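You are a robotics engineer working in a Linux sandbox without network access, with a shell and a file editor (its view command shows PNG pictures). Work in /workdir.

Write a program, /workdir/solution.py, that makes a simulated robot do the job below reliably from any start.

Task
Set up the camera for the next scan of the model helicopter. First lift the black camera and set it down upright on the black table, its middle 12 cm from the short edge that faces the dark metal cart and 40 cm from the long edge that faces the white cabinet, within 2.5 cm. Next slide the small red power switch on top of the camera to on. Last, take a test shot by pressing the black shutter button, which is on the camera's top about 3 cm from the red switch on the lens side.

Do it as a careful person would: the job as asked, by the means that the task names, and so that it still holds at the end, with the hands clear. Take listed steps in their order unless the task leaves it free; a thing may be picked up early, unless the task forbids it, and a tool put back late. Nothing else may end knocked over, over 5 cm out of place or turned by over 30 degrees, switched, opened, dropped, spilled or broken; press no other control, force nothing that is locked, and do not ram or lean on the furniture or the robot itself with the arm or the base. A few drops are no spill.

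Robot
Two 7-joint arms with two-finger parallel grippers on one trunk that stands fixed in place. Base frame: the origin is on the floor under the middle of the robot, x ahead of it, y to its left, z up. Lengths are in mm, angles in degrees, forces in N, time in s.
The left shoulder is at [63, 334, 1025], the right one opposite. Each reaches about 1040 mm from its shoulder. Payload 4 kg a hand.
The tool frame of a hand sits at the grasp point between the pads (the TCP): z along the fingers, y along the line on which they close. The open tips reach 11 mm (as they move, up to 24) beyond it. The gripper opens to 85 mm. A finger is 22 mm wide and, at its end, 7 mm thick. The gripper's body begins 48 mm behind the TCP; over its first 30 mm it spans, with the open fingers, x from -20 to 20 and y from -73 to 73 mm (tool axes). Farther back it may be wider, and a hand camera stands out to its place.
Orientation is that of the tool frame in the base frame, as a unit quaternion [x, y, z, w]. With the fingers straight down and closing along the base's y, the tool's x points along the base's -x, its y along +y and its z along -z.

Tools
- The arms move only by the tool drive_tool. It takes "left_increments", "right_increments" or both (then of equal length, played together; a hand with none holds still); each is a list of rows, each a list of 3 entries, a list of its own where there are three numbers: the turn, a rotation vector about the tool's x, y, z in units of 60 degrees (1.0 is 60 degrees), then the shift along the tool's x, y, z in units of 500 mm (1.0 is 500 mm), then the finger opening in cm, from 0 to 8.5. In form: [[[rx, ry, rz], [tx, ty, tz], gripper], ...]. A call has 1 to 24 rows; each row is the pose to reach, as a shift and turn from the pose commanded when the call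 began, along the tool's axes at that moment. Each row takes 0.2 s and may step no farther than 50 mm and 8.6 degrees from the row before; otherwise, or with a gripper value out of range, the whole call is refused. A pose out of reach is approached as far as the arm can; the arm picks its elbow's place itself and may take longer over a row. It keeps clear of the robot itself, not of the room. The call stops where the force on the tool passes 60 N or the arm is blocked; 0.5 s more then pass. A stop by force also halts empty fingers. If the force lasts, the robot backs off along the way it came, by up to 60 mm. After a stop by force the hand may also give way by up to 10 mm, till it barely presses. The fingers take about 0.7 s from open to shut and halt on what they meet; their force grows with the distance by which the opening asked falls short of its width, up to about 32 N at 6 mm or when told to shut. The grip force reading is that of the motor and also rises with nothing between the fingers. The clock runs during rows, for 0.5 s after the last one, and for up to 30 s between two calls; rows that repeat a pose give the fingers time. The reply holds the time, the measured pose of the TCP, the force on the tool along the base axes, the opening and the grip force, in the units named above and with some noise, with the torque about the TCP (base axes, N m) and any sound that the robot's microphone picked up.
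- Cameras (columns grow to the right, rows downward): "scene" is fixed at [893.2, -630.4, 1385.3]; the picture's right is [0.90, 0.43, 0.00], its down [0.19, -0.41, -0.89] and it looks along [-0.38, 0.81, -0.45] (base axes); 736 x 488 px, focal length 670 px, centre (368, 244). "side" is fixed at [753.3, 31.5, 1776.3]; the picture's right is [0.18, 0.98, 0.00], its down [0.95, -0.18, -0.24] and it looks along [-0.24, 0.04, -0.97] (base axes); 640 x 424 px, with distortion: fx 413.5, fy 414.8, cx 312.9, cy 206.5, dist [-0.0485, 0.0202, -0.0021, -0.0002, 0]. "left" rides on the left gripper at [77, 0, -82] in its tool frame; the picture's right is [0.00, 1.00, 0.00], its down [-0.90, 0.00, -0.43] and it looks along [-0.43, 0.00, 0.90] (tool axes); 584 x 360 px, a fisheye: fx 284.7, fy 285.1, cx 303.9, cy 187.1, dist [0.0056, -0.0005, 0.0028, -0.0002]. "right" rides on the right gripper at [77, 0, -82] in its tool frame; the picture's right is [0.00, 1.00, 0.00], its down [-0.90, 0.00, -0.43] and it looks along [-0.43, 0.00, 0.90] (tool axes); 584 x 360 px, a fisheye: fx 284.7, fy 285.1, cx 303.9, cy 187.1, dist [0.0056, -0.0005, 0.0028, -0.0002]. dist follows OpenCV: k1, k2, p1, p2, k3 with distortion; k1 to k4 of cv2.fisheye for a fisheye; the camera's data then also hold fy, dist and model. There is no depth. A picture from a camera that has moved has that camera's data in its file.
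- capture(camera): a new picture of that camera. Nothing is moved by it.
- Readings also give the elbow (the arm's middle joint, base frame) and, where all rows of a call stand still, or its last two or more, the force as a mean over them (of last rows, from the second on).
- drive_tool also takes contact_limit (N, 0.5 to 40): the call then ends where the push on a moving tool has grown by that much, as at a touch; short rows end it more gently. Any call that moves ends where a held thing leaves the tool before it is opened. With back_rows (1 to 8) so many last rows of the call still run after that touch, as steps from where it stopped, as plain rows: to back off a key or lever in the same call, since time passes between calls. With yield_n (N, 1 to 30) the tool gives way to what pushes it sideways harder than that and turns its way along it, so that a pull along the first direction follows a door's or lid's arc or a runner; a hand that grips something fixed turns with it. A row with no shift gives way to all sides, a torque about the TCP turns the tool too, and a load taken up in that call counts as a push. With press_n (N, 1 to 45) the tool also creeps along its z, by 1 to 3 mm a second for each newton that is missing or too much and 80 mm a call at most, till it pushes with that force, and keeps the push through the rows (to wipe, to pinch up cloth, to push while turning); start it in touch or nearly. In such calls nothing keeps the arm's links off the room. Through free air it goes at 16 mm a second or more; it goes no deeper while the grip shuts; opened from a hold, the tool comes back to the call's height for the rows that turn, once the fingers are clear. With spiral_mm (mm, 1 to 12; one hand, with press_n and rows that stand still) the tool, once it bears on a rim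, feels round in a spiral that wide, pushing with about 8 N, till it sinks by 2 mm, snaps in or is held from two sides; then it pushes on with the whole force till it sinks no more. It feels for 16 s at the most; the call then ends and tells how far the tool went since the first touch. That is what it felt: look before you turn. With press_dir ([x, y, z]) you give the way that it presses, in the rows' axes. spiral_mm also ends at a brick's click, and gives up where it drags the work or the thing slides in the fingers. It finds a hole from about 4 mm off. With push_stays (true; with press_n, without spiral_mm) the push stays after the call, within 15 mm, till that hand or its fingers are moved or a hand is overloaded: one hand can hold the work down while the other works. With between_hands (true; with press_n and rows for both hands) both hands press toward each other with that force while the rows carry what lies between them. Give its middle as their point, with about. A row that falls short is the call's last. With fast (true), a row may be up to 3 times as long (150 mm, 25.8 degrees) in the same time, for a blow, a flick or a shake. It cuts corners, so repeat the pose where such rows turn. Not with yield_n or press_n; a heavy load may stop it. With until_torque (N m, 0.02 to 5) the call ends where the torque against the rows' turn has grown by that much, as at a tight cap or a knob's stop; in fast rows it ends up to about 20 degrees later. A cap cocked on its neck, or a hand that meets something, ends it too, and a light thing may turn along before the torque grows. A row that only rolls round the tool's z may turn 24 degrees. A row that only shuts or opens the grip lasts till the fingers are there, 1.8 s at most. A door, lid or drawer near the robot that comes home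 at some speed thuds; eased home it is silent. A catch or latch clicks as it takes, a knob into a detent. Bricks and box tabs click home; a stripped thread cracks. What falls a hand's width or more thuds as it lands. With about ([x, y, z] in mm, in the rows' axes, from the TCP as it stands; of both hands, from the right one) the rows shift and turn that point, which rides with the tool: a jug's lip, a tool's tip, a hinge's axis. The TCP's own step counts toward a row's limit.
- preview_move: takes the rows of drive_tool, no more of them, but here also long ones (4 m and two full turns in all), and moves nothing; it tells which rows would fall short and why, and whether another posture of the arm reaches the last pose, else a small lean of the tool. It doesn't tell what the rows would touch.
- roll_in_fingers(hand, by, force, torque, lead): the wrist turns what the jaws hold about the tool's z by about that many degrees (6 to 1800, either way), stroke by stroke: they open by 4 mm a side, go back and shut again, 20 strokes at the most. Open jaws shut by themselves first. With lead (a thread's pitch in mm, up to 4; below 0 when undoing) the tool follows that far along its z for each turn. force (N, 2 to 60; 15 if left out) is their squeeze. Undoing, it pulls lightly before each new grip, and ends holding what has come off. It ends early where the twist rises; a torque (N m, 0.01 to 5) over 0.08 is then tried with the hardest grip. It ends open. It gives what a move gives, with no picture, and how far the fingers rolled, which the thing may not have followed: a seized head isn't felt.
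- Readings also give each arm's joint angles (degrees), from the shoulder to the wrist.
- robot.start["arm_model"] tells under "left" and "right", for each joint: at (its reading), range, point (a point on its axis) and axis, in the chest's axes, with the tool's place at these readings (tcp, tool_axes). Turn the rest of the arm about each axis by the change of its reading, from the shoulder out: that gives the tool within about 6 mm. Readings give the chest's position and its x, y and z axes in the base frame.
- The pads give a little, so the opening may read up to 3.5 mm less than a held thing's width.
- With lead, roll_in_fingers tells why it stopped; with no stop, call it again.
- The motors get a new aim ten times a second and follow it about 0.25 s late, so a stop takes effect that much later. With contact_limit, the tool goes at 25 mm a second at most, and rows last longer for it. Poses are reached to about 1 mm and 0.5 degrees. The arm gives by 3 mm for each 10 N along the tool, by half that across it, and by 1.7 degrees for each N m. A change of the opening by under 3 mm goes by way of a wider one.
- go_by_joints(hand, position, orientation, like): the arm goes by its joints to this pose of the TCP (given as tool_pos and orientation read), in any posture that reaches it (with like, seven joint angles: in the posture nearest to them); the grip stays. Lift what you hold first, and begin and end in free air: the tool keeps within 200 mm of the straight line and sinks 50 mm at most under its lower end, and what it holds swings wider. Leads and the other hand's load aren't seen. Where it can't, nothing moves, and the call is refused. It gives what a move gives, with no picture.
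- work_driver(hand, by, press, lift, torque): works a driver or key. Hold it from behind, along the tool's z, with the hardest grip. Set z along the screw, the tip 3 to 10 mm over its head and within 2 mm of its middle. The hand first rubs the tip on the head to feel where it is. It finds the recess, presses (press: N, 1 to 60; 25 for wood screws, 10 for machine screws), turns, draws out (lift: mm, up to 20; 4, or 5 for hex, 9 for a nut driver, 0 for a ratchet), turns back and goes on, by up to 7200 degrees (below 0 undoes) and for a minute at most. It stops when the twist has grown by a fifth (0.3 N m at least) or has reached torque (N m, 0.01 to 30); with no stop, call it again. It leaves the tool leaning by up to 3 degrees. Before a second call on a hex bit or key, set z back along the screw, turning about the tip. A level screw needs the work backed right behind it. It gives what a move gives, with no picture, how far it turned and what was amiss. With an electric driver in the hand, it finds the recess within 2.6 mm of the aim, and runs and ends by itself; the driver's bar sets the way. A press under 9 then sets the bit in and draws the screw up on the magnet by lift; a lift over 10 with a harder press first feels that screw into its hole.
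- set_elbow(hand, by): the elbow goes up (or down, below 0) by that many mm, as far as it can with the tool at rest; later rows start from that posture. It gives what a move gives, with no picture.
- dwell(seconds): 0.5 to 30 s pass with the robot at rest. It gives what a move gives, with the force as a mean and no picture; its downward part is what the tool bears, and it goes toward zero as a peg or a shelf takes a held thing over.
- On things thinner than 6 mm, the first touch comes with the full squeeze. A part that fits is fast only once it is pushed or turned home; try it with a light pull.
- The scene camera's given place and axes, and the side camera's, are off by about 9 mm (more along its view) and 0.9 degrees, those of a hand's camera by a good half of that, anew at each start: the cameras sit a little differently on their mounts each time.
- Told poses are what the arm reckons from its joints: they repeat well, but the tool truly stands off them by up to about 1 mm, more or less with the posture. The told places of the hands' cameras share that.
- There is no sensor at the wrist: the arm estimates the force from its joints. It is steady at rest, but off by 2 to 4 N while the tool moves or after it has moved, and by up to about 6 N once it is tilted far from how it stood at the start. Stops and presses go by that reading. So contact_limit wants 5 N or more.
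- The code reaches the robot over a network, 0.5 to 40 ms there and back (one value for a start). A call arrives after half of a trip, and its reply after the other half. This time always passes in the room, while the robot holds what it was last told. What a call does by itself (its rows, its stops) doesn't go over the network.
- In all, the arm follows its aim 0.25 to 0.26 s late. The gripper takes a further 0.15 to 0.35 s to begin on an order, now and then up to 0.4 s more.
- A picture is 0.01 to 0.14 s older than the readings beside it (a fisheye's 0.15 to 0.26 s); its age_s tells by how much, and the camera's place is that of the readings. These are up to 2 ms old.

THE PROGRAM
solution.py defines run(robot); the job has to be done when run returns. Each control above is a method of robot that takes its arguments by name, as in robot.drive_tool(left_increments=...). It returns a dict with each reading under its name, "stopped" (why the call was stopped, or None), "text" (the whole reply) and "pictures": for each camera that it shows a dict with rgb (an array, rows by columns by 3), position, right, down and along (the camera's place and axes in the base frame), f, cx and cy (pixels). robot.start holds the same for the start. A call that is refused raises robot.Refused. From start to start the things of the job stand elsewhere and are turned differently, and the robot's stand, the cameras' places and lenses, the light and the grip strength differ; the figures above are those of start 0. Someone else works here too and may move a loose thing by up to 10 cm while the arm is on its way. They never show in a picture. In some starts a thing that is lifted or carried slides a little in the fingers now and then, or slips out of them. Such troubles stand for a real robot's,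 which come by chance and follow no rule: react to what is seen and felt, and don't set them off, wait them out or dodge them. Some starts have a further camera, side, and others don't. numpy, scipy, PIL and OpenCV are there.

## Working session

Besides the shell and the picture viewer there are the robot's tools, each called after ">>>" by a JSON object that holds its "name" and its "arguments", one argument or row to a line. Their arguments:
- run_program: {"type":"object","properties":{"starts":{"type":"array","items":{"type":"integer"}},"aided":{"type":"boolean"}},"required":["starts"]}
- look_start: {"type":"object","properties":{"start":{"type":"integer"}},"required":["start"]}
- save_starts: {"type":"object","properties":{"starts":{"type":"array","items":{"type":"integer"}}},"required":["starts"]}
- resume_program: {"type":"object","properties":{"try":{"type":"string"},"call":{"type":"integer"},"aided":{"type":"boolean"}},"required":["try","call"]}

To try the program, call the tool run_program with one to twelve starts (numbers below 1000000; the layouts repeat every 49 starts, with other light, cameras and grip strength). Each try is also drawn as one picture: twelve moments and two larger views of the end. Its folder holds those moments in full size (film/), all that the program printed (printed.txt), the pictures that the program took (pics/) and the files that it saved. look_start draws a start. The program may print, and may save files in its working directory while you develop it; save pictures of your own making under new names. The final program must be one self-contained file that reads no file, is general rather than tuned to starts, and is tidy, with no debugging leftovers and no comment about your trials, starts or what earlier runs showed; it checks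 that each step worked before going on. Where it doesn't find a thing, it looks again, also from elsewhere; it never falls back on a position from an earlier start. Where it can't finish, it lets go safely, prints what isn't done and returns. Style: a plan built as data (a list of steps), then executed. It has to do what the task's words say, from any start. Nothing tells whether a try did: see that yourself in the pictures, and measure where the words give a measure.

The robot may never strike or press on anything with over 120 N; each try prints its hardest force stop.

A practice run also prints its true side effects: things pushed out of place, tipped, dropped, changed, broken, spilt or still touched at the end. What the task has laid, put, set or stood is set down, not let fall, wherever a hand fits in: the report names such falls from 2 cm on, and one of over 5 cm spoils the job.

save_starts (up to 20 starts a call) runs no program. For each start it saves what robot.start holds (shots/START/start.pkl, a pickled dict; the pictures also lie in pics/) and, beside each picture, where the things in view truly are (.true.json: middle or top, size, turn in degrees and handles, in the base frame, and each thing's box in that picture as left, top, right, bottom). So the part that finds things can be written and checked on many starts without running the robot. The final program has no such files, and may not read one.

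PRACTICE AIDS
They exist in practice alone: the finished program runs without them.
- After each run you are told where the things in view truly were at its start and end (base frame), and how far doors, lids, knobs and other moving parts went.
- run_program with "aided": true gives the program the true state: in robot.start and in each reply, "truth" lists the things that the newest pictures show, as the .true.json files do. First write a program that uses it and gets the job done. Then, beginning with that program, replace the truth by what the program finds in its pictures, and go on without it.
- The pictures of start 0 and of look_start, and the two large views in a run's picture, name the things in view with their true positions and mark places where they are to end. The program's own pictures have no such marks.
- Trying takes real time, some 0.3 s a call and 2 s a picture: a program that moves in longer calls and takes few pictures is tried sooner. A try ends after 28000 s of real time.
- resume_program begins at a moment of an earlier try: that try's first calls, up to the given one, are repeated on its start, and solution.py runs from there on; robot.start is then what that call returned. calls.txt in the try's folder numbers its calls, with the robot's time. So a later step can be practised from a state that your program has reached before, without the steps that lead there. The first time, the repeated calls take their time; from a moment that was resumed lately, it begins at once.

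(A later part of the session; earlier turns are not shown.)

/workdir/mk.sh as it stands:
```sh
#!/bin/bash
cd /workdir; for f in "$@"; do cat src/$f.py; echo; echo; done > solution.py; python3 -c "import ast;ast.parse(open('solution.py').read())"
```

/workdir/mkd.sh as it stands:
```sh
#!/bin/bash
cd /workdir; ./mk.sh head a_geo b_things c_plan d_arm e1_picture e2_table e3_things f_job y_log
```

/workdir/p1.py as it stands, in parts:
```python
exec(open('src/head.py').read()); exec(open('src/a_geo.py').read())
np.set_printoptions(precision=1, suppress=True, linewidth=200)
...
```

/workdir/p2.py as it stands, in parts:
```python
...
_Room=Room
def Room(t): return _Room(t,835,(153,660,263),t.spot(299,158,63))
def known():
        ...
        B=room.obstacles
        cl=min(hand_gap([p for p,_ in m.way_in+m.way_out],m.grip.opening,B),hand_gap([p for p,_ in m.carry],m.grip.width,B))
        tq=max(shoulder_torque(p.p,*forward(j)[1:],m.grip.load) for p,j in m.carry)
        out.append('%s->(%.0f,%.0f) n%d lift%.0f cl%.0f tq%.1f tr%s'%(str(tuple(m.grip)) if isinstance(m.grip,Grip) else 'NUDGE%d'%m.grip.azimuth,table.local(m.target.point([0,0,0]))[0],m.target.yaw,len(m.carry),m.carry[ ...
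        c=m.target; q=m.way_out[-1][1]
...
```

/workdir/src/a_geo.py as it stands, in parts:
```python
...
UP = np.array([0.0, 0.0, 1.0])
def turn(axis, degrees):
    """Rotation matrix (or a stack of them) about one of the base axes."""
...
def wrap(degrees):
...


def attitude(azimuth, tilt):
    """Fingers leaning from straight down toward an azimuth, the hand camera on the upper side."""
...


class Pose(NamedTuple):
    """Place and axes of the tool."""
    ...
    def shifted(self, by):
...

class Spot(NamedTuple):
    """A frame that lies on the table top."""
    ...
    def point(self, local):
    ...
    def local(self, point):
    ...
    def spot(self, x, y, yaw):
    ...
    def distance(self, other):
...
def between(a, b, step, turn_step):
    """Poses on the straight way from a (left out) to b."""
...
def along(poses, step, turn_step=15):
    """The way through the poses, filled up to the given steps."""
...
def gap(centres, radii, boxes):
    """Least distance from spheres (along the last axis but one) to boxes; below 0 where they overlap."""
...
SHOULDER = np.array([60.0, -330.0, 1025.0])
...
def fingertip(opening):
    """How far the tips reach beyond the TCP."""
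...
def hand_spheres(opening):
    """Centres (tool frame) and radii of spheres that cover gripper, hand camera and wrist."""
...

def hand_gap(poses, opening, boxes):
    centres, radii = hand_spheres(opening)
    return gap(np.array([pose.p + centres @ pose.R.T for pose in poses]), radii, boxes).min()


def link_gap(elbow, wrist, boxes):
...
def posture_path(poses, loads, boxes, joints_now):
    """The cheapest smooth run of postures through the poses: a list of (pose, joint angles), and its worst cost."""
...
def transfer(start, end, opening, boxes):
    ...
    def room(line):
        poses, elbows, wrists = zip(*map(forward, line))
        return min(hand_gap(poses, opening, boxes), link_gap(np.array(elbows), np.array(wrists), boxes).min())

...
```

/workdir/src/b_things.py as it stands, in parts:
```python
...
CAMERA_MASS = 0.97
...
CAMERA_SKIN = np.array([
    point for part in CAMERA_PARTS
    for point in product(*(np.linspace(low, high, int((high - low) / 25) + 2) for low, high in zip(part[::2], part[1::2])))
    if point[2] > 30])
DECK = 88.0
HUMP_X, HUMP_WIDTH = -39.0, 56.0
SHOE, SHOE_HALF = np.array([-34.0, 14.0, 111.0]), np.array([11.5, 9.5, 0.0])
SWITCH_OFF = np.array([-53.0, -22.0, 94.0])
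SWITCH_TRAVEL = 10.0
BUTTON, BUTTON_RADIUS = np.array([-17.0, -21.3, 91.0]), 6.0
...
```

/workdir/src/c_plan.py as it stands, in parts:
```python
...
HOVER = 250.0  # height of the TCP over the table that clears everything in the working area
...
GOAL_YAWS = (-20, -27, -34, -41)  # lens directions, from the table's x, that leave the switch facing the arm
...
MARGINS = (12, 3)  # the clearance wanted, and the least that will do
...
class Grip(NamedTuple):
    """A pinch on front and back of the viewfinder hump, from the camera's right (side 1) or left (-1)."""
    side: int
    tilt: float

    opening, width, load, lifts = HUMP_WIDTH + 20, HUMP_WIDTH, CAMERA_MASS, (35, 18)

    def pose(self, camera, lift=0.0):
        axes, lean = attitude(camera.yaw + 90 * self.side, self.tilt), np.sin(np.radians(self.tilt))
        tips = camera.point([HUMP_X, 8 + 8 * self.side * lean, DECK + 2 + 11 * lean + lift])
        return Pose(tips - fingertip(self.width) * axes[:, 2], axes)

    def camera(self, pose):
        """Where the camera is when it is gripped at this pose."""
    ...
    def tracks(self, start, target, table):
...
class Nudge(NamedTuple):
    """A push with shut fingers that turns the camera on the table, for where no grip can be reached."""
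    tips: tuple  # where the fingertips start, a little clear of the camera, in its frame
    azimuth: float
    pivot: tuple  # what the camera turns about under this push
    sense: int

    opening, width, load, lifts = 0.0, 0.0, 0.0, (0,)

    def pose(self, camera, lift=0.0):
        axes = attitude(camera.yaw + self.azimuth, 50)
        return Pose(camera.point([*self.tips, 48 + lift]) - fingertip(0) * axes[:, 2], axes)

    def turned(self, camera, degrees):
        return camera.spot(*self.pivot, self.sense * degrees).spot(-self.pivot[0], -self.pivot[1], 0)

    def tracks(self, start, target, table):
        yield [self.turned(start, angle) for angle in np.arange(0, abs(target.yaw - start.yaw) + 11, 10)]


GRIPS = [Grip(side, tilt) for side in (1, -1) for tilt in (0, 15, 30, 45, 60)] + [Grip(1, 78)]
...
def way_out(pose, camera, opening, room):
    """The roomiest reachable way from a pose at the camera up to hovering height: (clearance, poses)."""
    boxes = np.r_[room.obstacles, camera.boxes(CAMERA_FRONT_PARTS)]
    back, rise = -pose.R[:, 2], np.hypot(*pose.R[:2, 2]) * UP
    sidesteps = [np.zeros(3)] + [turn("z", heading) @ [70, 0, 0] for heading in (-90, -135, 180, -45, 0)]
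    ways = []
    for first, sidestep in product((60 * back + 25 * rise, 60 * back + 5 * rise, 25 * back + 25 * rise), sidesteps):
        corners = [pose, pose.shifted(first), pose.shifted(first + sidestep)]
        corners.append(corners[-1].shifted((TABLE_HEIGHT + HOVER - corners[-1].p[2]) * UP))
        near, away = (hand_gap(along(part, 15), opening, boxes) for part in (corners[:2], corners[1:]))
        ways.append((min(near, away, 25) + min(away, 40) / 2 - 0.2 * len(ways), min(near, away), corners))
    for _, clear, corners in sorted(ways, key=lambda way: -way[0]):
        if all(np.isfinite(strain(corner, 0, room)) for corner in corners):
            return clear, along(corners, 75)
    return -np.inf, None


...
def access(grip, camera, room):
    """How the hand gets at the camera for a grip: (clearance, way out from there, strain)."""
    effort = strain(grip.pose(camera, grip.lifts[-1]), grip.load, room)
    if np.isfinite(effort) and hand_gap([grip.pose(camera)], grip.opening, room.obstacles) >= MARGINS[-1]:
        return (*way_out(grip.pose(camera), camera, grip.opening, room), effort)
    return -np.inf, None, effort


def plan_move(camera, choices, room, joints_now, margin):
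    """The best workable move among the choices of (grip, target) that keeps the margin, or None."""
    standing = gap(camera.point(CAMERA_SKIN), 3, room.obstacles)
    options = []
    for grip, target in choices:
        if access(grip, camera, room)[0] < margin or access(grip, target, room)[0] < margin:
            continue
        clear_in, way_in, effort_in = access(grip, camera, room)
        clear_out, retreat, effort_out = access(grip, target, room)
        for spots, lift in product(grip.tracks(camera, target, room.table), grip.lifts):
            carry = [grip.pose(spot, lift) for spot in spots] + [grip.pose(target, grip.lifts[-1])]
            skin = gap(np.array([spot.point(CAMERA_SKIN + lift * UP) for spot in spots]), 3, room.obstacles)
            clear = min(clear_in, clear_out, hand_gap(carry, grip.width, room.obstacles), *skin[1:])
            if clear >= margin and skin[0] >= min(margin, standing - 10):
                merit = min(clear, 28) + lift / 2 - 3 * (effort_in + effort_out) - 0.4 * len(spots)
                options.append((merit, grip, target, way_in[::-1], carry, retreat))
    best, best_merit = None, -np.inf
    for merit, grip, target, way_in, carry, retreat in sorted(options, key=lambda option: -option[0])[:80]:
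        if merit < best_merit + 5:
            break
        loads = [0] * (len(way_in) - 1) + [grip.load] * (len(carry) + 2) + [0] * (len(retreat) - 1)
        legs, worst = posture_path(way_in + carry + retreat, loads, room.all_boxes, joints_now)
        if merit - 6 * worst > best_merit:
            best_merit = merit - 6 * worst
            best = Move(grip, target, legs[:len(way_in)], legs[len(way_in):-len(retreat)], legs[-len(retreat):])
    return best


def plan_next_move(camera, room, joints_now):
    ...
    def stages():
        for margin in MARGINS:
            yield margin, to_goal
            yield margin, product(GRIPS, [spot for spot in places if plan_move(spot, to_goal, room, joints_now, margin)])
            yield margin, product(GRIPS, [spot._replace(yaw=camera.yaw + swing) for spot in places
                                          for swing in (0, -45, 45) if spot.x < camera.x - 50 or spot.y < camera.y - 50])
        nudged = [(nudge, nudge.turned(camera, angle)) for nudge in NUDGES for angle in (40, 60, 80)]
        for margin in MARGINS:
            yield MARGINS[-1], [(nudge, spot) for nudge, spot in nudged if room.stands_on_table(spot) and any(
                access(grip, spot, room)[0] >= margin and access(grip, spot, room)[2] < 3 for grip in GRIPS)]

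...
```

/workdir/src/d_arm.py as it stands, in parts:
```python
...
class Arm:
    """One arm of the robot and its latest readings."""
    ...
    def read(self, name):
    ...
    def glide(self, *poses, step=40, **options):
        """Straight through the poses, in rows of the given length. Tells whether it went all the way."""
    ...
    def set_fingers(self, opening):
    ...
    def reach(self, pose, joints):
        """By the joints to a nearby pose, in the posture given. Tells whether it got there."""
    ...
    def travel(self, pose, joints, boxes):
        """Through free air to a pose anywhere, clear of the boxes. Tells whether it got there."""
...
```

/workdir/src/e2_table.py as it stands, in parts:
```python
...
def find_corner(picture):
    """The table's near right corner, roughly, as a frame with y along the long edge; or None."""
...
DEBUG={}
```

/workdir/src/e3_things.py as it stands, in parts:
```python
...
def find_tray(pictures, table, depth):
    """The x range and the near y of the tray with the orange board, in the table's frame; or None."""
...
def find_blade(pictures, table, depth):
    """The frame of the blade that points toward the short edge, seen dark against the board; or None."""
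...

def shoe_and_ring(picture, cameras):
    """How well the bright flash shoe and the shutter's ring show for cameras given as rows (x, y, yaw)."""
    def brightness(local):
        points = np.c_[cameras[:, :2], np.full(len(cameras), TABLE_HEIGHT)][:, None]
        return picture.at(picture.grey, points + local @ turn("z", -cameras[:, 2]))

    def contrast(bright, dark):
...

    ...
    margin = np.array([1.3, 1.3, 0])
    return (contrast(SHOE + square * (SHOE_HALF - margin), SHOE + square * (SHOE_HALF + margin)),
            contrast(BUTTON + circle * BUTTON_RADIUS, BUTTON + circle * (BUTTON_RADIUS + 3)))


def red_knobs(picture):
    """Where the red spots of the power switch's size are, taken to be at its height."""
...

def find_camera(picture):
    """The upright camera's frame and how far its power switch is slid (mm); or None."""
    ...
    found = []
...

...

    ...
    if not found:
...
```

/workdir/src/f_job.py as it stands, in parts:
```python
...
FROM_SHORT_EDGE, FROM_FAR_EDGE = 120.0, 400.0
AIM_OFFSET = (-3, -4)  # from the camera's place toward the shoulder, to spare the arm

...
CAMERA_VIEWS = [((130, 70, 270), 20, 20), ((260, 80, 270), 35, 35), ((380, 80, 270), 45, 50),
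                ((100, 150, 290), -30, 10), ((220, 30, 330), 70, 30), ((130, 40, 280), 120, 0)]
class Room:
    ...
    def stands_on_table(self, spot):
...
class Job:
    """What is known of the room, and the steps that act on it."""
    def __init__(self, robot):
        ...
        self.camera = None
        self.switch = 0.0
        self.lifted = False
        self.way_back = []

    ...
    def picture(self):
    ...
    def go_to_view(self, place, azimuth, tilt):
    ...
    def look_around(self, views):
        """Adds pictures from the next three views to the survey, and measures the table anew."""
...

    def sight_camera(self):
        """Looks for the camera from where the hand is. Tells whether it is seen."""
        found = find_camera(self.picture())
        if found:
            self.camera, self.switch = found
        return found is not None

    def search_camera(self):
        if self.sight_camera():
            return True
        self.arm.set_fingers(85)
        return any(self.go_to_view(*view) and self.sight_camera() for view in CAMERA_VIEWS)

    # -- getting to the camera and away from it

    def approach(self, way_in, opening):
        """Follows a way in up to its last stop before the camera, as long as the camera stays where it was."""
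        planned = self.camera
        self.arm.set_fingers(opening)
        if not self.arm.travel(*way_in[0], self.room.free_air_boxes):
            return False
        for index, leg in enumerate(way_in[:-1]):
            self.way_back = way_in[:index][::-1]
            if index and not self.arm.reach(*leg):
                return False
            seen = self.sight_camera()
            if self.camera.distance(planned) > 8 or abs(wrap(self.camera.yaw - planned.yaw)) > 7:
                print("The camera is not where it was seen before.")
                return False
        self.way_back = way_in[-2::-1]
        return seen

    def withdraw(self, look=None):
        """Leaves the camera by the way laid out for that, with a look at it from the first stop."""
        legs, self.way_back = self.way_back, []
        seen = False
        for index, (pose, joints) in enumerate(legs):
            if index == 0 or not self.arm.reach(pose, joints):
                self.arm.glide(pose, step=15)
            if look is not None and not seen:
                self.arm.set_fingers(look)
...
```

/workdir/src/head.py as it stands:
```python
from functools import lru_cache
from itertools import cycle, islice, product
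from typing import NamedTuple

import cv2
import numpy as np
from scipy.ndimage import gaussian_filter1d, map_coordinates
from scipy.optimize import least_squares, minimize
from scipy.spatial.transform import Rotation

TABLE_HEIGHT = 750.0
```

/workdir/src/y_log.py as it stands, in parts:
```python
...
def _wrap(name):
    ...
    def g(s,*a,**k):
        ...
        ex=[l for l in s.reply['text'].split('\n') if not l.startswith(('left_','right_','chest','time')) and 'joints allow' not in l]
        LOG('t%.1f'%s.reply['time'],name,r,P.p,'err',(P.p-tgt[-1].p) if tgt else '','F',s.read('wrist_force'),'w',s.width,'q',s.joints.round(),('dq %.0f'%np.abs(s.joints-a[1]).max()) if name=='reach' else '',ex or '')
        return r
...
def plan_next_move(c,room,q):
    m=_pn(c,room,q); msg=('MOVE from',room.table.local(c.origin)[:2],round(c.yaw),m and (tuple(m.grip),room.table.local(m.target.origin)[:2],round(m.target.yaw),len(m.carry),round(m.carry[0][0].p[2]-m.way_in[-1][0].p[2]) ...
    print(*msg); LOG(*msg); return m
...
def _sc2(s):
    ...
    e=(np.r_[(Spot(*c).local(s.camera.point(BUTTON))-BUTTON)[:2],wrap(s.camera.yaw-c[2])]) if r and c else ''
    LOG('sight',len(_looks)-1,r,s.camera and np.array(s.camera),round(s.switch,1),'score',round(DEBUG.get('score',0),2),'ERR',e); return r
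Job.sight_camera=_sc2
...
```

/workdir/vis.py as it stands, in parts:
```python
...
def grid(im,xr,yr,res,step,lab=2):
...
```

View /workdir/v/a.png

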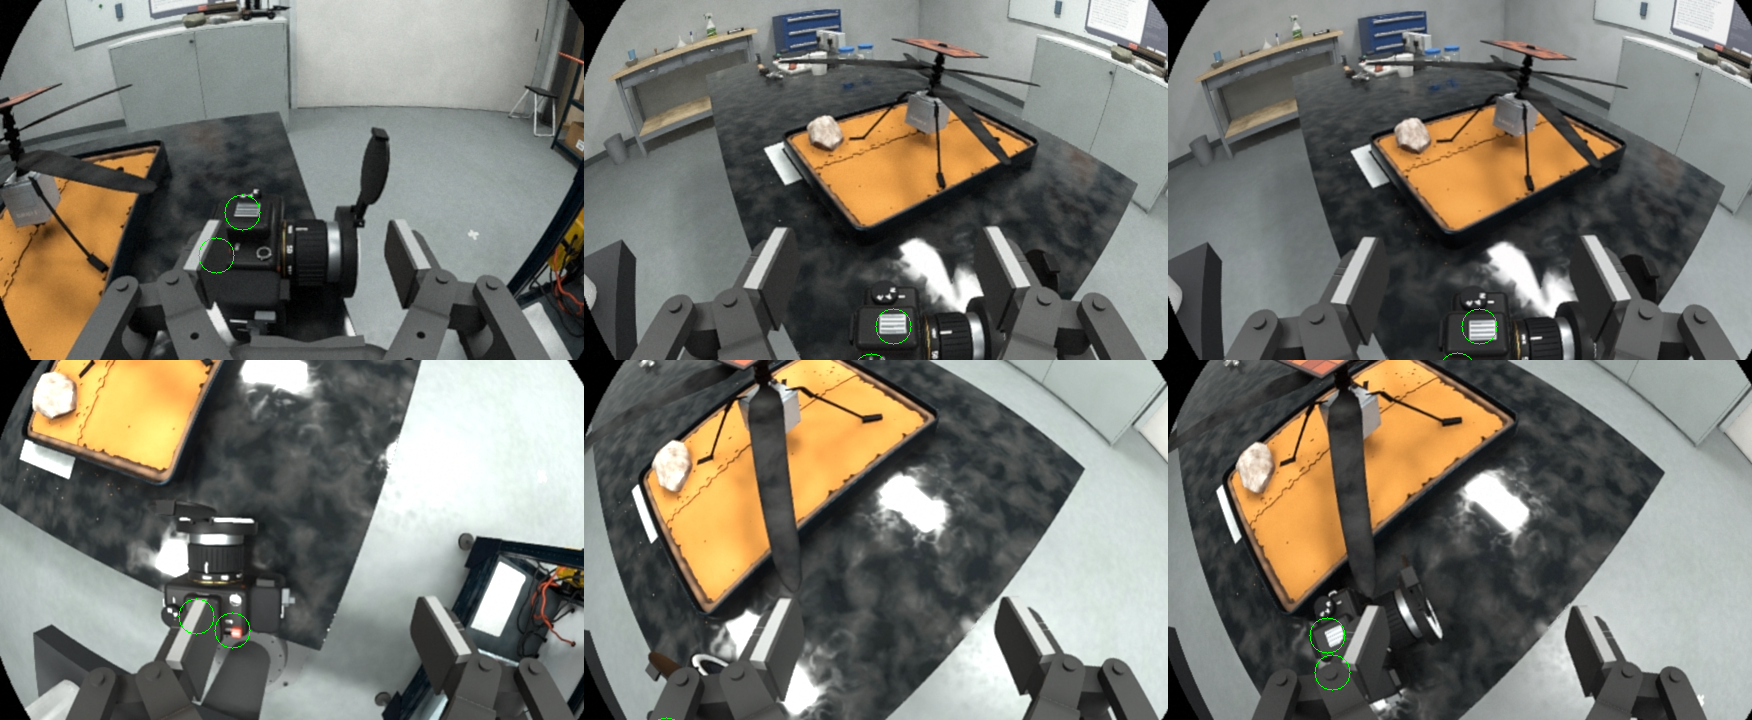

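```bash
cd /workdir; python3 - <<'E'
s=open('src/e3_things.py').read()
i=s.index('def find_camera')
s=s[:i]+'''def guess_cameras(picture, knob):
    """The likeliest frames of a camera whose power switch is this red spot."""
    yaws, slides = (grid.ravel() for grid in np.meshgrid(np.arange(-180, 180, 3.0), [0, 0.5, 1]))
    switches = np.einsum("kij,kj->ki", turn("z", yaws), SWITCH_OFF + np.outer(slides, [SWITCH_TRAVEL, 0, 0]))
    guesses = np.c_[(knob - switches)[:, :2], yaws]
    match = camera_match(picture, guesses)
    return [Spot(*guesses[index]) for index in np.argsort(-match)[:3] if match[index] > 0.3]


def fit_camera(picture, guess, knob=None):
    """Refines a guess at the camera's frame: (score, frame, how far the switch is slid if its spot is given)."""
    def placed(shift):
        return guess.spot(*SHOE[:2], 0).spot(*shift).spot(*-SHOE[:2], 0)

    def misfit(shift):
        astray = shift[2] / 2
        if knob is not None:
            slide, aside, _ = placed(shift).local(knob) - SWITCH_OFF
            astray = np.hypot(min(abs(slide), abs(slide - SWITCH_TRAVEL)), aside)
        return 0.01 * astray ** 2 - camera_match(picture, np.array([placed(shift)]))[0]

    fit = minimize(misfit, np.zeros(3), method="Nelder-Mead", options={
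        "initial_simplex": [[0, 0, 0], [1.5, 0, 0], [0, 1.5, 0], [0, 0, 3]], "xatol": 0.1, "fatol": 0.01})
    camera = placed(fit.x)
    slide = None if knob is None else camera.local(knob)[0] - SWITCH_OFF[0]
    return -fit.fun, camera._replace(yaw=wrap(camera.yaw)), slide


def find_camera(picture, expected):
    """The upright camera's frame and how far its switch is slid (None if that is hidden); or None."""
    fits = [fit_camera(picture, guess, knob) for knob in red_knobs(picture) for guess in guess_cameras(picture, knob)]
    DEBUG.update(score=max([fit[0] for fit in fits], default=0))
    if expected and not any(score > CAMERA_SCORE for score, _, _ in fits):
        fits = [fit_camera(picture, expected)]
        DEBUG.update(score=-fits[0][0])
    score, camera, slide = max(fits, key=lambda fit: fit[0], default=(0, None, None))
    return (camera, slide) if score > CAMERA_SCORE else None
CAMERA_SCORE = 0.52
'''
s=s.replace('def shoe_and_ring(','def camera_match(').replace('''    return (contrast(SHOE + square * (SHOE_HALF - margin), SHOE + square * (SHOE_HALF + margin)),
            contrast(BUTTON''','''    return (contrast(SHOE + square * (SHOE_HALF - margin), SHOE + square * (SHOE_HALF + margin))
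            + 0.7 * contrast(BUTTON''')
open('src/e3_things.py','w').write(s)

s=open('src/a_geo.py').read()
s=s.replace('''def hand_gap(poses, opening, boxes):
    centres, radii = hand_spheres(opening)
    return gap(np.array([pose.p + centres @ pose.R.T for pose in poses]), radii, boxes).min()
''','''def hand_gaps(poses, opening, boxes):
    """The hand's clearance from the boxes at each pose."""
    centres, radii = hand_spheres(opening)
    return gap(np.array([pose.p + centres @ pose.R.T for pose in poses]), radii, boxes)
''').replace("min(hand_gap(poses, opening, boxes), link_gap(np.array(elbows), np.array(wrists), boxes).min())","min(*hand_gaps(poses, opening, boxes), *link_gap(np.array(elbows), np.array(wrists), boxes))")
open('src/a_geo.py','w').write(s)

s=open('src/c_plan.py').read()
s=s.replace("(hand_gap(along(part, 15), opening, boxes) for","(hand_gaps(along(part, 15), opening, boxes).min() for")
s=s.replace("hand_gap([grip.pose(camera)], grip.opening, room.obstacles) >=","hand_gaps([grip.pose(camera)], grip.opening, room.obstacles)[0] >=")
s=s.replace("opening, width, load, lifts = HUMP_WIDTH + 20, HUMP_WIDTH, CAMERA_MASS, (35, 18)","opening, width, load, lifts = HUMP_WIDTH + 20, HUMP_WIDTH, CAMERA_MASS, (38, 18)")
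s=s.replace("0.0, 0.0, 0.0, (0,)","0.0, 0.0, 0.0, (0, 0)")
i=s.index('def plan_move'); j=s.index('    best, best_merit = None')
s=s[:i]+'''def lift_along(grip, spots, room):
    """How high the camera is carried at each spot, lower where the blade is near, and the clearances there."""
    def clearances(lift):
        skin = gap(np.array([spot.point(CAMERA_SKIN + lift * UP) for spot in spots]), 3, room.obstacles)
        if skin[0] > gap(spots[0].point(CAMERA_SKIN), 3, room.obstacles) - 10:
            skin[0] = max(skin[0], MARGINS[0])  # however tightly it stands, it may be lifted straight up
        return np.minimum(skin, hand_gaps([grip.pose(spot, lift) for spot in spots], grip.width, room.obstacles))

    high, low = map(clearances, grip.lifts)
    raised = high > np.minimum(low, 22) - 1
    return np.where(raised, *grip.lifts), np.where(raised, high, low)


def plan_move(camera, choices, room, joints_now, margin):
    """The best workable move among the choices of (grip, target) that keeps the margin, or None."""
    options = []
    for grip, target in choices:
        if access(grip, camera, room)[0] < margin or access(grip, target, room)[0] < margin:
            continue
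        clear_in, way_in, effort_in = access(grip, camera, room)
        clear_out, retreat, effort_out = access(grip, target, room)
        for spots in grip.tracks(camera, target, room.table):
            lifts, clearances = lift_along(grip, spots, room)
            carry = [*map(grip.pose, spots, lifts), grip.pose(target, grip.lifts[-1])]
            clear = min(clear_in, clear_out, *clearances)
            if clear >= margin:
                merit = min(clear, 28) + lifts.max() / 2 - 3 * (effort_in + effort_out) - 0.4 * len(spots)
                options.append((merit, grip, target, way_in[::-1], carry, retreat))
'''+s[j:]
s=s.replace('''        for margin in MARGINS:
            yield MARGINS[-1], [(nudge, spot) for nudge, spot in nudged if room.stands_on_table(spot) and any(
                access(grip, spot, room)[0] >= margin and access(grip, spot, room)[2] < 3 for grip in GRIPS)]
''','''        for most_strain, margin in product((3, np.inf), MARGINS):
            yield MARGINS[-1], [(nudge, spot) for nudge, spot in nudged if room.stands_on_table(spot) and any(
                access(grip, spot, room)[0] >= margin and access(grip, spot, room)[2] < most_strain for grip in GRIPS)]
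''')
open('src/c_plan.py','w').write(s)

s=open('src/f_job.py').read()
s=s.replace("AIM_OFFSET = (-3, -4)","AIM_OFFSET = (0, -3)")
i=s.index('    def sight_camera')
s=s[:i]+'''    def sight_camera(self):
        """Looks for the camera from where the hand is. Tells whether it is seen, with its switch's state known."""
        found = find_camera(self.picture(), self.camera)
        if found:
            self.camera, slide = found
            if slide is not None:
                self.switch_on = slide > 0.65 * SWITCH_TRAVEL
        return found is not None and self.switch_on is not None

    def search_camera(self):
        if self.sight_camera():
            return True
        self.arm.set_fingers(85)
        return any(self.go_to_view(*view) and self.sight_camera() for view in CAMERA_VIEWS)

    # -- getting to the camera and away from it

    def approach(self, way_in, opening):
        """Follows a way in up to its last stop before the camera, as long as the camera stays where it was."""
        planned, seen = self.camera, True
        self.arm.set_fingers(opening)
        if not self.arm.travel(*way_in[0], self.room.free_air_boxes):
            return False
        for index, (pose, joints) in enumerate(way_in[:-1]):
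            self.way_back = way_in[:index][::-1]
            by_feel = seen or self.arm.glide(pose, step=5, contact_limit=8)
            if not by_feel or index and not self.arm.reach(pose, joints):
                return False
            seen = self.sight_camera()
            if self.camera.distance(planned) > 8 or abs(wrap(self.camera.yaw - planned.yaw)) > 7:
                print("The camera is not where it was seen before.")
                return False
        self.way_back = way_in[-2::-1]
        return seen

    def withdraw(self):
        """Leaves the camera by the way laid out for that, and finds it again. Tells whether it is seen."""
        legs, self.way_back = self.way_back, []
        seen = False
        for index, (pose, joints) in enumerate(legs):
            if index == 0 or not self.arm.reach(pose, joints):
                self.arm.glide(pose, step=15)
            self.arm.set_fingers(max(self.arm.opening, LOOK_OPENING))
            seen = seen or self.sight_camera()
        return seen or self.search_camera()

    # -- handling the camera

    def holding(self):
        return self.arm.opening == 0 and abs(self.arm.width - HUMP_WIDTH) < 4

    def lower(self, grip):
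        """Lowers the held camera until the table bears it."""
        floor = grip.pose(self.camera).p[2]
        for _ in range(3):
            pose = self.arm.pose
            self.arm.glide(pose.shifted((floor - 5 - pose.p[2]) * UP), step=2.5, contact_limit=9)
            if self.arm.pose.p[2] < floor + 4 or pose.p[2] - self.arm.pose.p[2] < 3:
                break

    def carry(self, move):
        """Picks the camera up and takes it along the move; on a mishap it is let go where it is."""
        grip, arm = move.grip, self.arm
        if not arm.glide(grip.pose(self.camera), step=10, contact_limit=8):
            print("The fingers met something on their way in.")
            return
        arm.set_fingers(0)
        if not self.holding():
            print("The fingers did not close on the viewfinder hump.")
            arm.set_fingers(grip.opening)
            return
        lift = move.carry[0][0].p[2] - move.way_in[-1][0].p[2]
        arrived = arm.glide(grip.pose(self.camera, lift), step=6) and self.holding() and all(
            arm.reach(*leg) and self.holding() for leg in move.carry[1:])
        if self.holding():
            self.lower(grip)
        self.set_down = self.holding()
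        if not self.set_down:
            print("The camera slipped out of the fingers.")
        arm.set_fingers(grip.opening)
        self.camera = grip.camera(arm.pose)
        if arrived:
            self.way_back = move.way_out[1:]
        else:
            poses = way_out(arm.pose, self.camera, grip.opening, self.room)[1] or [arm.pose, arm.pose.shifted(120 * UP)]
            self.way_back = [(pose, arm.joints) for pose in poses[1:]]

    def nudge(self, move):
        self.set_down = False
        self.arm.set_fingers(0)
        if self.arm.glide(move.grip.pose(self.camera), step=10, contact_limit=8):
            self.arm.glide(*(pose for pose, _ in move.carry[1:-1]), step=6, contact_limit=15)
            self.arm.glide(self.arm.pose.shifted(move.carry[-1][0].p - move.carry[-2][0].p), step=6)
            self.camera, self.way_back = move.target, move.way_out[1:]

    def reach_control(self, stroke):
        """Brings the shut fingers before a control of the camera. Returns the poses of the stroke, or None."""
        options = []
        for skew, tilt in product((0, 12, 24), (68, 58)):
            poses = stroke(self.camera, skew, tilt)
            clear, retreat = way_out(poses[0], self.camera, LOOK_OPENING, self.room)
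            clear = min(clear, *hand_gaps(poses, 0, self.room.obstacles))
            if clear >= MARGINS[-1]:
                way = retreat[::-1] + poses[1:]
                legs, worst = posture_path(way, [0] * len(way), self.room.all_boxes, self.arm.joints)
                if legs:
                    options.append((min(clear, 25) - 3 * worst - skew / 6 + tilt / 5, skew, tilt, legs[:len(retreat)]))
        if not options:
            self.set_down = False  # as it stands the control is out of reach, so it is to be placed anew
            return None
        _, skew, tilt, way_in = max(options, key=lambda option: option[0])
        if not self.approach(way_in, LOOK_OPENING):
            return None
        self.arm.set_fingers(0)
        poses = stroke(self.camera, skew, tilt)
        return poses if self.arm.glide(poses[0], step=8, contact_limit=7) else None

    # -- the steps; each tells whether its aim is seen or heard to be met

    def park_left_arm(self):
        left, swing = Arm(self.robot, "left"), turn("z", 45)
        shoulder = SHOULDER * [1, -1, 1]
        parked = Pose(shoulder + swing @ (left.pose.p - shoulder), swing @ left.pose.R)
        left.glide(parked)
        return np.linalg.norm(left.pose.p - parked.p) < 100

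    def find_table(self):
        corner = find_corner(self.picture())
        if corner:
            self.room = Room(corner, 1000)
        else:
            place, azimuth, tilt = next(self.lookouts)
            self.arm.glide(Pose(np.array(place, float), attitude(azimuth, tilt)))
        return corner is not None

    def measure_table(self):
        return self.look_around(self.table_views)

    def find_helicopter(self):
        self.look_around(self.blade_views)
        table, depth = self.room.table, self.room.depth
        tray, blade = find_tray(self.survey, table, depth), find_blade(self.survey, table, depth)
        if tray and blade:
            self.room = Room(table, depth, tray, blade)
        return bool(tray and blade)

    def is_placed(self, tolerance=17):
        facing = abs(wrap(self.camera.yaw - self.room.table.yaw - np.mean(GOAL_YAWS))) < 25
        return self.set_down and facing and self.camera.distance(self.room.place) < tolerance

    def place_camera(self):
        seen = self.search_camera()
        for _ in range(8):
            move = seen and not self.is_placed(10) and plan_next_move(self.camera, self.room, self.arm.joints)
            if not move:
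                break
            if self.approach(move.way_in, max(move.grip.opening, LOOK_OPENING)):
                (self.nudge if isinstance(move.grip, Nudge) else self.carry)(move)
            seen = self.withdraw()
        return seen and self.is_placed()

    def is_on(self):
        return bool(self.switch_on)

    def slide_switch(self):
        if self.is_on():
            return True
        stroke = self.reach_control(switch_stroke)
        if stroke:
            self.switch_on = None
            for pose in between(*stroke, 2, 8)[3:]:
                if not self.arm.glide(pose, step=2, contact_limit=8) or self.arm.clicked:
                    break
            self.arm.glide(stroke[0], step=8)
        return self.withdraw() and self.is_on()

    def press_shutter(self):
        stroke = self.reach_control(button_stroke)
        clicked = False
        if stroke:
            self.arm.glide(stroke[1], step=1, contact_limit=8)
            clicked = self.arm.clicked
            self.arm.glide(stroke[0], step=8)
        self.withdraw()
        return clicked

    def stand_clear(self):
        self.arm.set_fingers(85)
        self.go_to_view(*CAMERA_VIEWS[2])
        self.switch_on = None
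        return self.search_camera() and self.arm.pose.p[2] > TABLE_HEIGHT + HOVER - 20


LOOK_OPENING = 60.0


def finger_stroke(camera, skew, tilt, across, places):
    """Poses that bring a point of the shut fingertips' lowest edge to places in the camera's frame."""
    axes = attitude(camera.yaw + 90 + skew, tilt)
    return [Pose(camera.point(place) - axes @ [-11, across, fingertip(0)], axes) for place in places]


def switch_stroke(camera, skew, tilt):
    x, y, _ = SWITCH_OFF
    return finger_stroke(camera, skew, tilt, 8, [(x - 18, y - 1, DECK + 3.5), (x + 9, y - 1, DECK + 3.5)])


def button_stroke(camera, skew, tilt):
    return finger_stroke(camera, skew, tilt, 0, [BUTTON + [0, -1.5, 9], BUTTON + [0, -1.5, -6]])


class Step(NamedTuple):
    aim: str
    act: Callable  # tells whether the aim was met
    tries: int
    still_holds: Callable = lambda job: True  # if not, the job goes back to this step


PLAN = [
    Step("move the left arm out of the way", Job.park_left_arm, 1),
    Step("find the table", Job.find_table, 4),
    Step("measure the table's edges", Job.measure_table, 3),
    Step("find the helicopter and its rotor blade", Job.find_helicopter, 3),
    Step("lift the camera and set it down at its place", Job.place_camera, 4, Job.is_placed),
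    Step("slide the power switch to on", Job.slide_switch, 6, Job.is_on),
    Step("press the shutter button", Job.press_shutter, 6),
    Step("take the hand away and check the result", Job.stand_clear, 3),
]


def run(robot):
    job = Job(robot)
    tries = Counter()
    index = 0
    while index < len(PLAN):
        step = PLAN[index]
        tries[step] += 1
        if tries[step] > step.tries:
            print("Not done: " + "; ".join(rest.aim for rest in PLAN[index:]) + ".")
            return
        if step.act(job):
            print(f"Done: {step.aim}.")
            index += 1
        index = next((earlier for earlier in range(index) if not PLAN[earlier].still_holds(job)), index)
'''
s=s.replace("        self.switch = 0.0\n        self.lifted = False\n","        self.switch_on = None\n        self.set_down = False\n")
open('src/f_job.py','w').write(s)
s=open('src/head.py').read().replace("from functools","from collections import Counter\nfrom functools").replace("import NamedTuple","import Callable, NamedTuple"); open('src/head.py','w').write(s)
s=open('src/y_log.py').read().replace("round(s.switch,1)","s.switch_on").replace("round(m.carry[0][0].p[2]-m.way_in[-1][0].p[2])","[round(p.p[2]-m.way_in[-1][0].p[2]) for p,_ in m.carry]").replace("'w',s.width,","'w',s.width,'g',s.read('grasp_force'),"); open('src/y_log.py','w').write(s)
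s=open('p2.py').read().replace("min(hand_gap([p for p,_ in m.way_in+m.way_out],m.grip.opening,B),hand_gap([p for p,_ in m.carry],m.grip.width,B))","min(*hand_gaps([p for p,_ in m.way_in+m.way_out],m.grip.opening,B),*hand_gaps(along([p for p,_ in m.carry],8,4),m.grip.width,B))").replace("lift%.0f","%s").replace("m.carry[0][0].p[2]-m.way_in[-1][0].p[2]","''.join('_^'[p.p[2]-m.way_in[-1][0].p[2]>30 and 1 or 0] for p,_ in m.carry)").replace("n%d ","").replace("len(m.carry),","")
open('p2.py','w').write(s)
E
./mkd.sh; (python3 p2.py > v/r1.txt 2>&1 &) ; timeout 560 python3 p2.py 60 5 1 > v/r2.txt; cat v/r1.txt | cut -c1-210; grep -cE . v/r2.txt; grep -E "FAIL|NUDGE" v/r2.txt | cut -c1-260
```

```text
0 (400.0, -100.0) [259. 147.] -18 (1, 78)->(435,-34) ^______ cl13 tq32.3 tr5 0.3s 
1 (450.0, -50.0) [252. 140.] -79 (1, 78)->(435,-41) ______^___ cl16 tq34.0 tr4 0.2s 
2 (400.0, -50.0) [94. 80.] -53 (1, 60)->(435,-27) ^^^^^^____^^_ cl21 tq33.6 tr4 0.3s 
3 (350.0, -100.0) [104. 124.] -86 (1, 60)->(435,-27) ^^^^^^____^^^_ cl21 tq32.4 tr3 0.3s 
4 (400.0, -150.0) [142.  79.] -76 (1, 60)->(435,-20) ^^^^___^^^_ cl27 tq32.3 tr5 0.3s 
5 (400.0, -100.0) [ 75. 154.] 17 (1, 78)->(435,-27) ^^^^^^^^^^___^^_ cl23 tq32.4 tr4 0.4s 
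6 (400.0, -150.0) [151. 158.] -97 (1, 78)->(435,-34) ^^^^^^___^^__ cl19 tq32.6 tr6 0.4s 
7 (350.0, -100.0) [281. 121.] -116 (1, 78)->(435,-20) ___________^_ cl14 tq33.2 tr4 0.7s 
8 (450.0, -100.0) [303.  59.] -101 (1, 78)->(435,-41) ___^______ cl12 tq33.7 tr4 0.2s 
9 (350.0, -100.0) [99. 76.] -141 (1, 60)->(435,-20) ^^^^^^____^^^^_ cl24 tq32.9 tr4 0.7s 
10 (450.0, -100.0) [239. 108.] 154 (-1, 60)->(150,154) ^^^^_ cl69 tq31.6 tr3 | (1, 0)->(110,-35) ^^^^^^^^^^^^^_ cl76 tq32.3 tr4 | (1, 78)->(435,-34) ^^^^^___^^^___ cl23 tq33.1 tr5 3.5s 
11 (350.0, -50.0) [264. 106.] 14 (1, 78)->(435,-41) ^______ cl16 tq32.3 tr4 0.3s 
12 (400.0, -150.0) [165. 147.] -154 (1, 15)->(190,-35) ^^^^^^^^^_ cl30 tq32.6 tr2 | (1, 78)->(435,-34) ^^^__^^__ cl20 tq31.8 tr5 2.0s 
13 (450.0, -100.0) [235. 139.] 69 (-1, 60)->(190,69) ^^^^_ cl56 tq31.4 tr4 | (1, 0)->(110,-35) ^^^^^^^^_ cl106 tq30.9 tr6 | (1, 78)->(435,-34) ^^^^^___^^^___ cl23 tq33.1 tr4 4.4s 
14 (350.0, -100.0) [101. 127.] -63 (1, 0)->(190,-35) ^^^^_ cl54 tq27.8 tr1 | (1, 60)->(435,-20) ^^^__^^^_ cl30 tq30.5 tr4 1.2s 
15 (400.0, -150.0) [199.  85.] -157 (1, 0)->(150,-35) ^^^^^^^^^^_ cl27 tq31.9 tr2 | (1, 78)->(435,-34) ^^^^__^^__ cl19 tq31.8 tr6 2.1s 
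16 (400.0, -100.0) [140.  57.] 97 (1, 0)->(150,-35) ^^^^^^^^^^_ cl92 tq27.7 tr4 | (1, 60)->(435,-27) ^^^^__^^^_ cl22 tq32.5 tr4 1.7s 
17 (400.0, -150.0) [234. 143.] 166 (-1, 15)->(150,-35) _^^^^^^^^^^^^^^_ cl28 tq32.7 tr4 | (1, 78)->(435,-34) ^^^^__^^__ cl19 tq32.2 tr5 1.7s 
18 (450.0, -100.0) [ 71. 115.] 158 (1, 0)->(110,-35) ^^^^^^^^^^^^^_ cl101 tq31.1 tr3 | (1, 78)->(435,-34) ^^^^^___^^^___ cl23 tq33.1 tr5 2.2s 
19 (400.0, -100.0) [274. 144.] -109 (1, 78)->(435,-20) ___________^_ cl19 tq33.7 tr4 0.6s 
20 (400.0, -100.0) [242. 137.] -60 (1, 78)->(435,-34) __^___^^__ cl22 tq32.7 tr4 0.3s 
21 (400.0, -50.0) [212. 128.] 108 (1, 0)->(110,-35) ^^^^^^^^^^^_ cl68 tq33.5 tr5 | (1, 60)->(435,-27) ^^^^^___^^_ cl21 tq33.4 tr5 3.2s 
22 (350.0, -100.0) [167. 115.] -76 (1, 60)->(435,-20) ^^^^^___^^^_ cl29 tq32.9 tr4 0.4s 
23 (450.0, -100.0) [258.  76.] 114 (-1, 30)->(190,114) ^^^_ cl91 tq30.9 tr1 | (1, 0)->(110,-35) ^^^^^^^^^^^_ cl120 tq32.1 tr4 | (1, 78)->(435,-34) ^^^^^___^^^___ cl23 tq33.1 tr7 4.0s 
24 (400.0, -50.0) [178.  66.] 173 (1, 0)->(110,-35) ^^^^^^^^^^^^_ cl61 tq32.4 tr3 | (1, 60)->(435,-27) ^^^^^___^^_ cl21 tq33.4 tr4 2.3s 
25 (400.0, -50.0) [ 91. 113.] -13 (1, 78)->(435,-34) ^^^^^^^_______ cl23 tq32.7 tr5 0.4s 
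26 (450.0, -50.0) [105. 104.] -119 (1, 78)->(435,-41) ^^^^^_______ cl16 tq34.7 tr4 0.2s 
27 (400.0, -50.0) [144. 136.] -68 (1, 78)->(435,-34) ^^^^^___^^__ cl19 tq33.1 tr4 0.4s 
28 (400.0, -150.0) [280. 114.] 5 (1, 78)->(435,-41) ^_____ cl15 tq32.4 tr4 0.3s 
29 (450.0, -100.0) [103.  94.] -66 (1, 78)->(435,-34) ^^^^^^^^______ cl15 tq33.1 tr6 0.4s 
60
15 (np.int64(400), np.int64(-100)) [262. 131.] -126 NUDGE115->(292,-86) _______ cl94 tq22.4 tr4 | (1, 78)->(435,-27) ________^_ cl17 tq33.0 tr6 2.0s 
38 (np.int64(400), np.int64(-150)) [279.  56.] -159 NUDGE-115->(282,-199) _______ cl153 tq25.2 tr4 | (-1, 15)->(150,-35) ^^^^^^^^^^^^^^^^^^^_ cl41 tq32.9 tr4 | (1, 78)->(435,-34) ^^^^__^^__ cl19 tq31.8 tr6 3.3s 
39 (np.int64(400), np.int64(-150)) [383. 152.] -98 NONE 1.7s FAIL
40 (np.int64(450), np.int64(-100)) [201. 130.] -150 NUDGE115->(223,-110) _______ cl77 tq26.0 tr2 | (1, 78)->(435,-34) ____^^^^______ cl15 tq33.8 tr6 2.4s 
49 (np.int64(400), np.int64(-150)) [327. 147.] -147 NUDGE115->(383,-67) ___________ cl26 tq26.5 tr4 | NONE 3.6s FAIL
```

```bash
cd /workdir; python3 - <<'E'
s=open('src/c_plan.py').read()
i=s.index('def lift_along'); j=s.index('def plan_move')
s=s[:i]+'''def lift_along(grip, spots, room):
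    """The way of the held camera as (spot, lift), lower where the blade is near, and its least clearance."""
    def clearances(lift):
        skin = gap(np.array([spot.point(CAMERA_SKIN + lift * UP) for spot in spots]), 3, room.obstacles)
        if skin[0] > gap(spots[0].point(CAMERA_SKIN), 3, room.obstacles) - 10:
            skin[0] = max(skin[0], MARGINS[0])  # however tightly it stands, it may be lifted straight up
        return np.minimum(skin, hand_gaps([grip.pose(spot, lift) for spot in spots], grip.width, room.obstacles))

    high, low = map(clearances, grip.lifts)
    roomy = high > np.minimum(low, 22) - 1
    raised = minimum_filter1d(roomy, 3, mode="nearest")
    way = list(zip(spots, np.where(raised, *grip.lifts)))
    if not raised.any() and roomy[0]:
        way.insert(0, (spots[0], grip.lifts[0]))
    elif not raised.any() and roomy[-1]:
        way.append((spots[-1], grip.lifts[0]))
    return way, np.where(raised, high, low).min()


'''+s[j:]
s=s.replace('''            lifts, clearances = lift_along(grip, spots, room)
            carry = [*map(grip.pose, spots, lifts), grip.pose(target, grip.lifts[-1])]
            clear = min(clear_in, clear_out, *clearances)
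            if clear >= margin:
                merit = min(clear, 28) + lifts.max() / 2 - 3 * (effort_in + effort_out) - 0.4 * len(spots)
''','''            way, clear = lift_along(grip, spots, room)
            clear = min(clear_in, clear_out, clear)
            if clear >= margin:
                carry = [grip.pose(*stop) for stop in way] + [grip.pose(target, grip.lifts[-1])]
                height = max(lift for _, lift in way)
                merit = min(clear, 28) + height / 2 - 3 * (effort_in + effort_out) - 0.4 * len(way)
''')
open('src/c_plan.py','w').write(s)
s=open('src/head.py').read().replace("gaussian_filter1d, map_coordinates","gaussian_filter1d, map_coordinates, minimum_filter1d"); open('src/head.py','w').write(s)
s=open('p2.py').read().replace("_Room(t,835,","_Room(t,832,"); open('p2.py','w').write(s)
E
./mkd.sh; python3 p2.py | sed -E 's/.*\| (\(1, [67].*)/... \1/' | cut -c1-130
```

```text
0 (400.0, -100.0) [259. 147.] -18 (1, 78)->(432,-34) ^_______ cl13 tq32.1 tr5 0.4s 
1 (450.0, -50.0) [252. 140.] -79 (1, 78)->(432,-41) __________ cl15 tq34.3 tr4 0.2s 
2 (400.0, -50.0) [94. 80.] -53 (1, 60)->(432,-27) ^^^^^________ cl21 tq33.2 tr5 0.3s 
3 (350.0, -100.0) [104. 124.] -86 (1, 60)->(432,-20) ^^^^^^_____^_ cl28 tq32.7 tr3 0.3s 
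4 (400.0, -150.0) [142.  79.] -76 (1, 60)->(432,-20) ^^^_____^^_ cl27 tq32.0 tr5 0.3s 
5 (400.0, -100.0) [ 75. 154.] 17 (1, 60)->(432,-20) ^^^^^^^^^_____^_ cl28 tq33.1 tr5 0.4s 
6 (400.0, -150.0) [151. 158.] -97 (1, 78)->(432,-27) ^^^^^_____^^_ cl22 tq32.8 tr6 0.4s 
7 (350.0, -100.0) [281. 121.] -116 (1, 78)->(432,-20) ____________^_ cl14 tq33.2 tr4 0.5s 
8 (450.0, -100.0) [303.  59.] -101 (1, 78)->(432,-41) __________ cl12 tq33.7 tr4 0.2s 
9 (350.0, -100.0) [99. 76.] -141 (1, 60)->(432,-20) ^^^^^_______^^_ cl28 tq32.7 tr4 0.6s 
... (1, 78)->(432,-34) ^^^^_____^____ cl21 tq32.9 tr5 3.6s 
11 (350.0, -50.0) [264. 106.] 14 (1, 78)->(432,-41) ^_______ cl15 tq32.2 tr4 0.3s 
... (1, 60)->(432,-20) ^^____^^_ cl28 tq32.5 tr2 1.7s 
... (1, 78)->(432,-34) ^^^^_____^____ cl21 tq32.9 tr4 4.5s 
... (1, 60)->(432,-20) ^^____^^_ cl28 tq30.3 tr4 1.1s 
... (1, 60)->(432,-20) ^^^____^^_ cl27 tq32.2 tr4 1.8s 
... (1, 60)->(432,-20) ^^^____^^_ cl27 tq33.1 tr4 1.6s 
... (1, 60)->(432,-20) ^^^____^^_ cl27 tq32.2 tr6 1.5s 
... (1, 78)->(432,-34) ^^^^_____^____ cl21 tq32.9 tr5 2.5s 
19 (400.0, -100.0) [274. 144.] -109 (1, 78)->(432,-20) ____________^_ cl20 tq33.7 tr4 0.5s 
20 (400.0, -100.0) [242. 137.] -60 (1, 60)->(432,-20) _______^^_ cl28 tq32.9 tr5 0.3s 
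... (1, 60)->(432,-27) ^^^^_______ cl21 tq33.2 tr5 3.1s 
22 (350.0, -100.0) [167. 115.] -76 (1, 60)->(432,-20) ^^^^_____^^_ cl28 tq32.7 tr4 0.3s 
... (1, 78)->(432,-34) ^^^^_____^____ cl21 tq32.9 tr7 4.1s 
... (1, 60)->(432,-27) ^^^^_______ cl21 tq33.2 tr4 2.2s 
25 (400.0, -50.0) [ 91. 113.] -13 (1, 78)->(432,-34) ^^^^^^________ cl22 tq32.5 tr5 0.4s 
26 (450.0, -50.0) [105. 104.] -119 (1, 78)->(432,-34) ^^^^^^^^^^_______ cl15 tq34.1 tr4 0.2s 
27 (400.0, -50.0) [144. 136.] -68 (1, 78)->(432,-27) ^^^^_____^^_ cl22 tq33.2 tr4 0.4s 
28 (400.0, -150.0) [280. 114.] 5 (1, 78)->(432,-41) ^______ cl14 tq32.3 tr4 0.3s 
29 (450.0, -100.0) [103.  94.] -66 (1, 78)->(432,-34) ^^^^^^^_______ cl15 tq32.9 tr6 0.4s 
```

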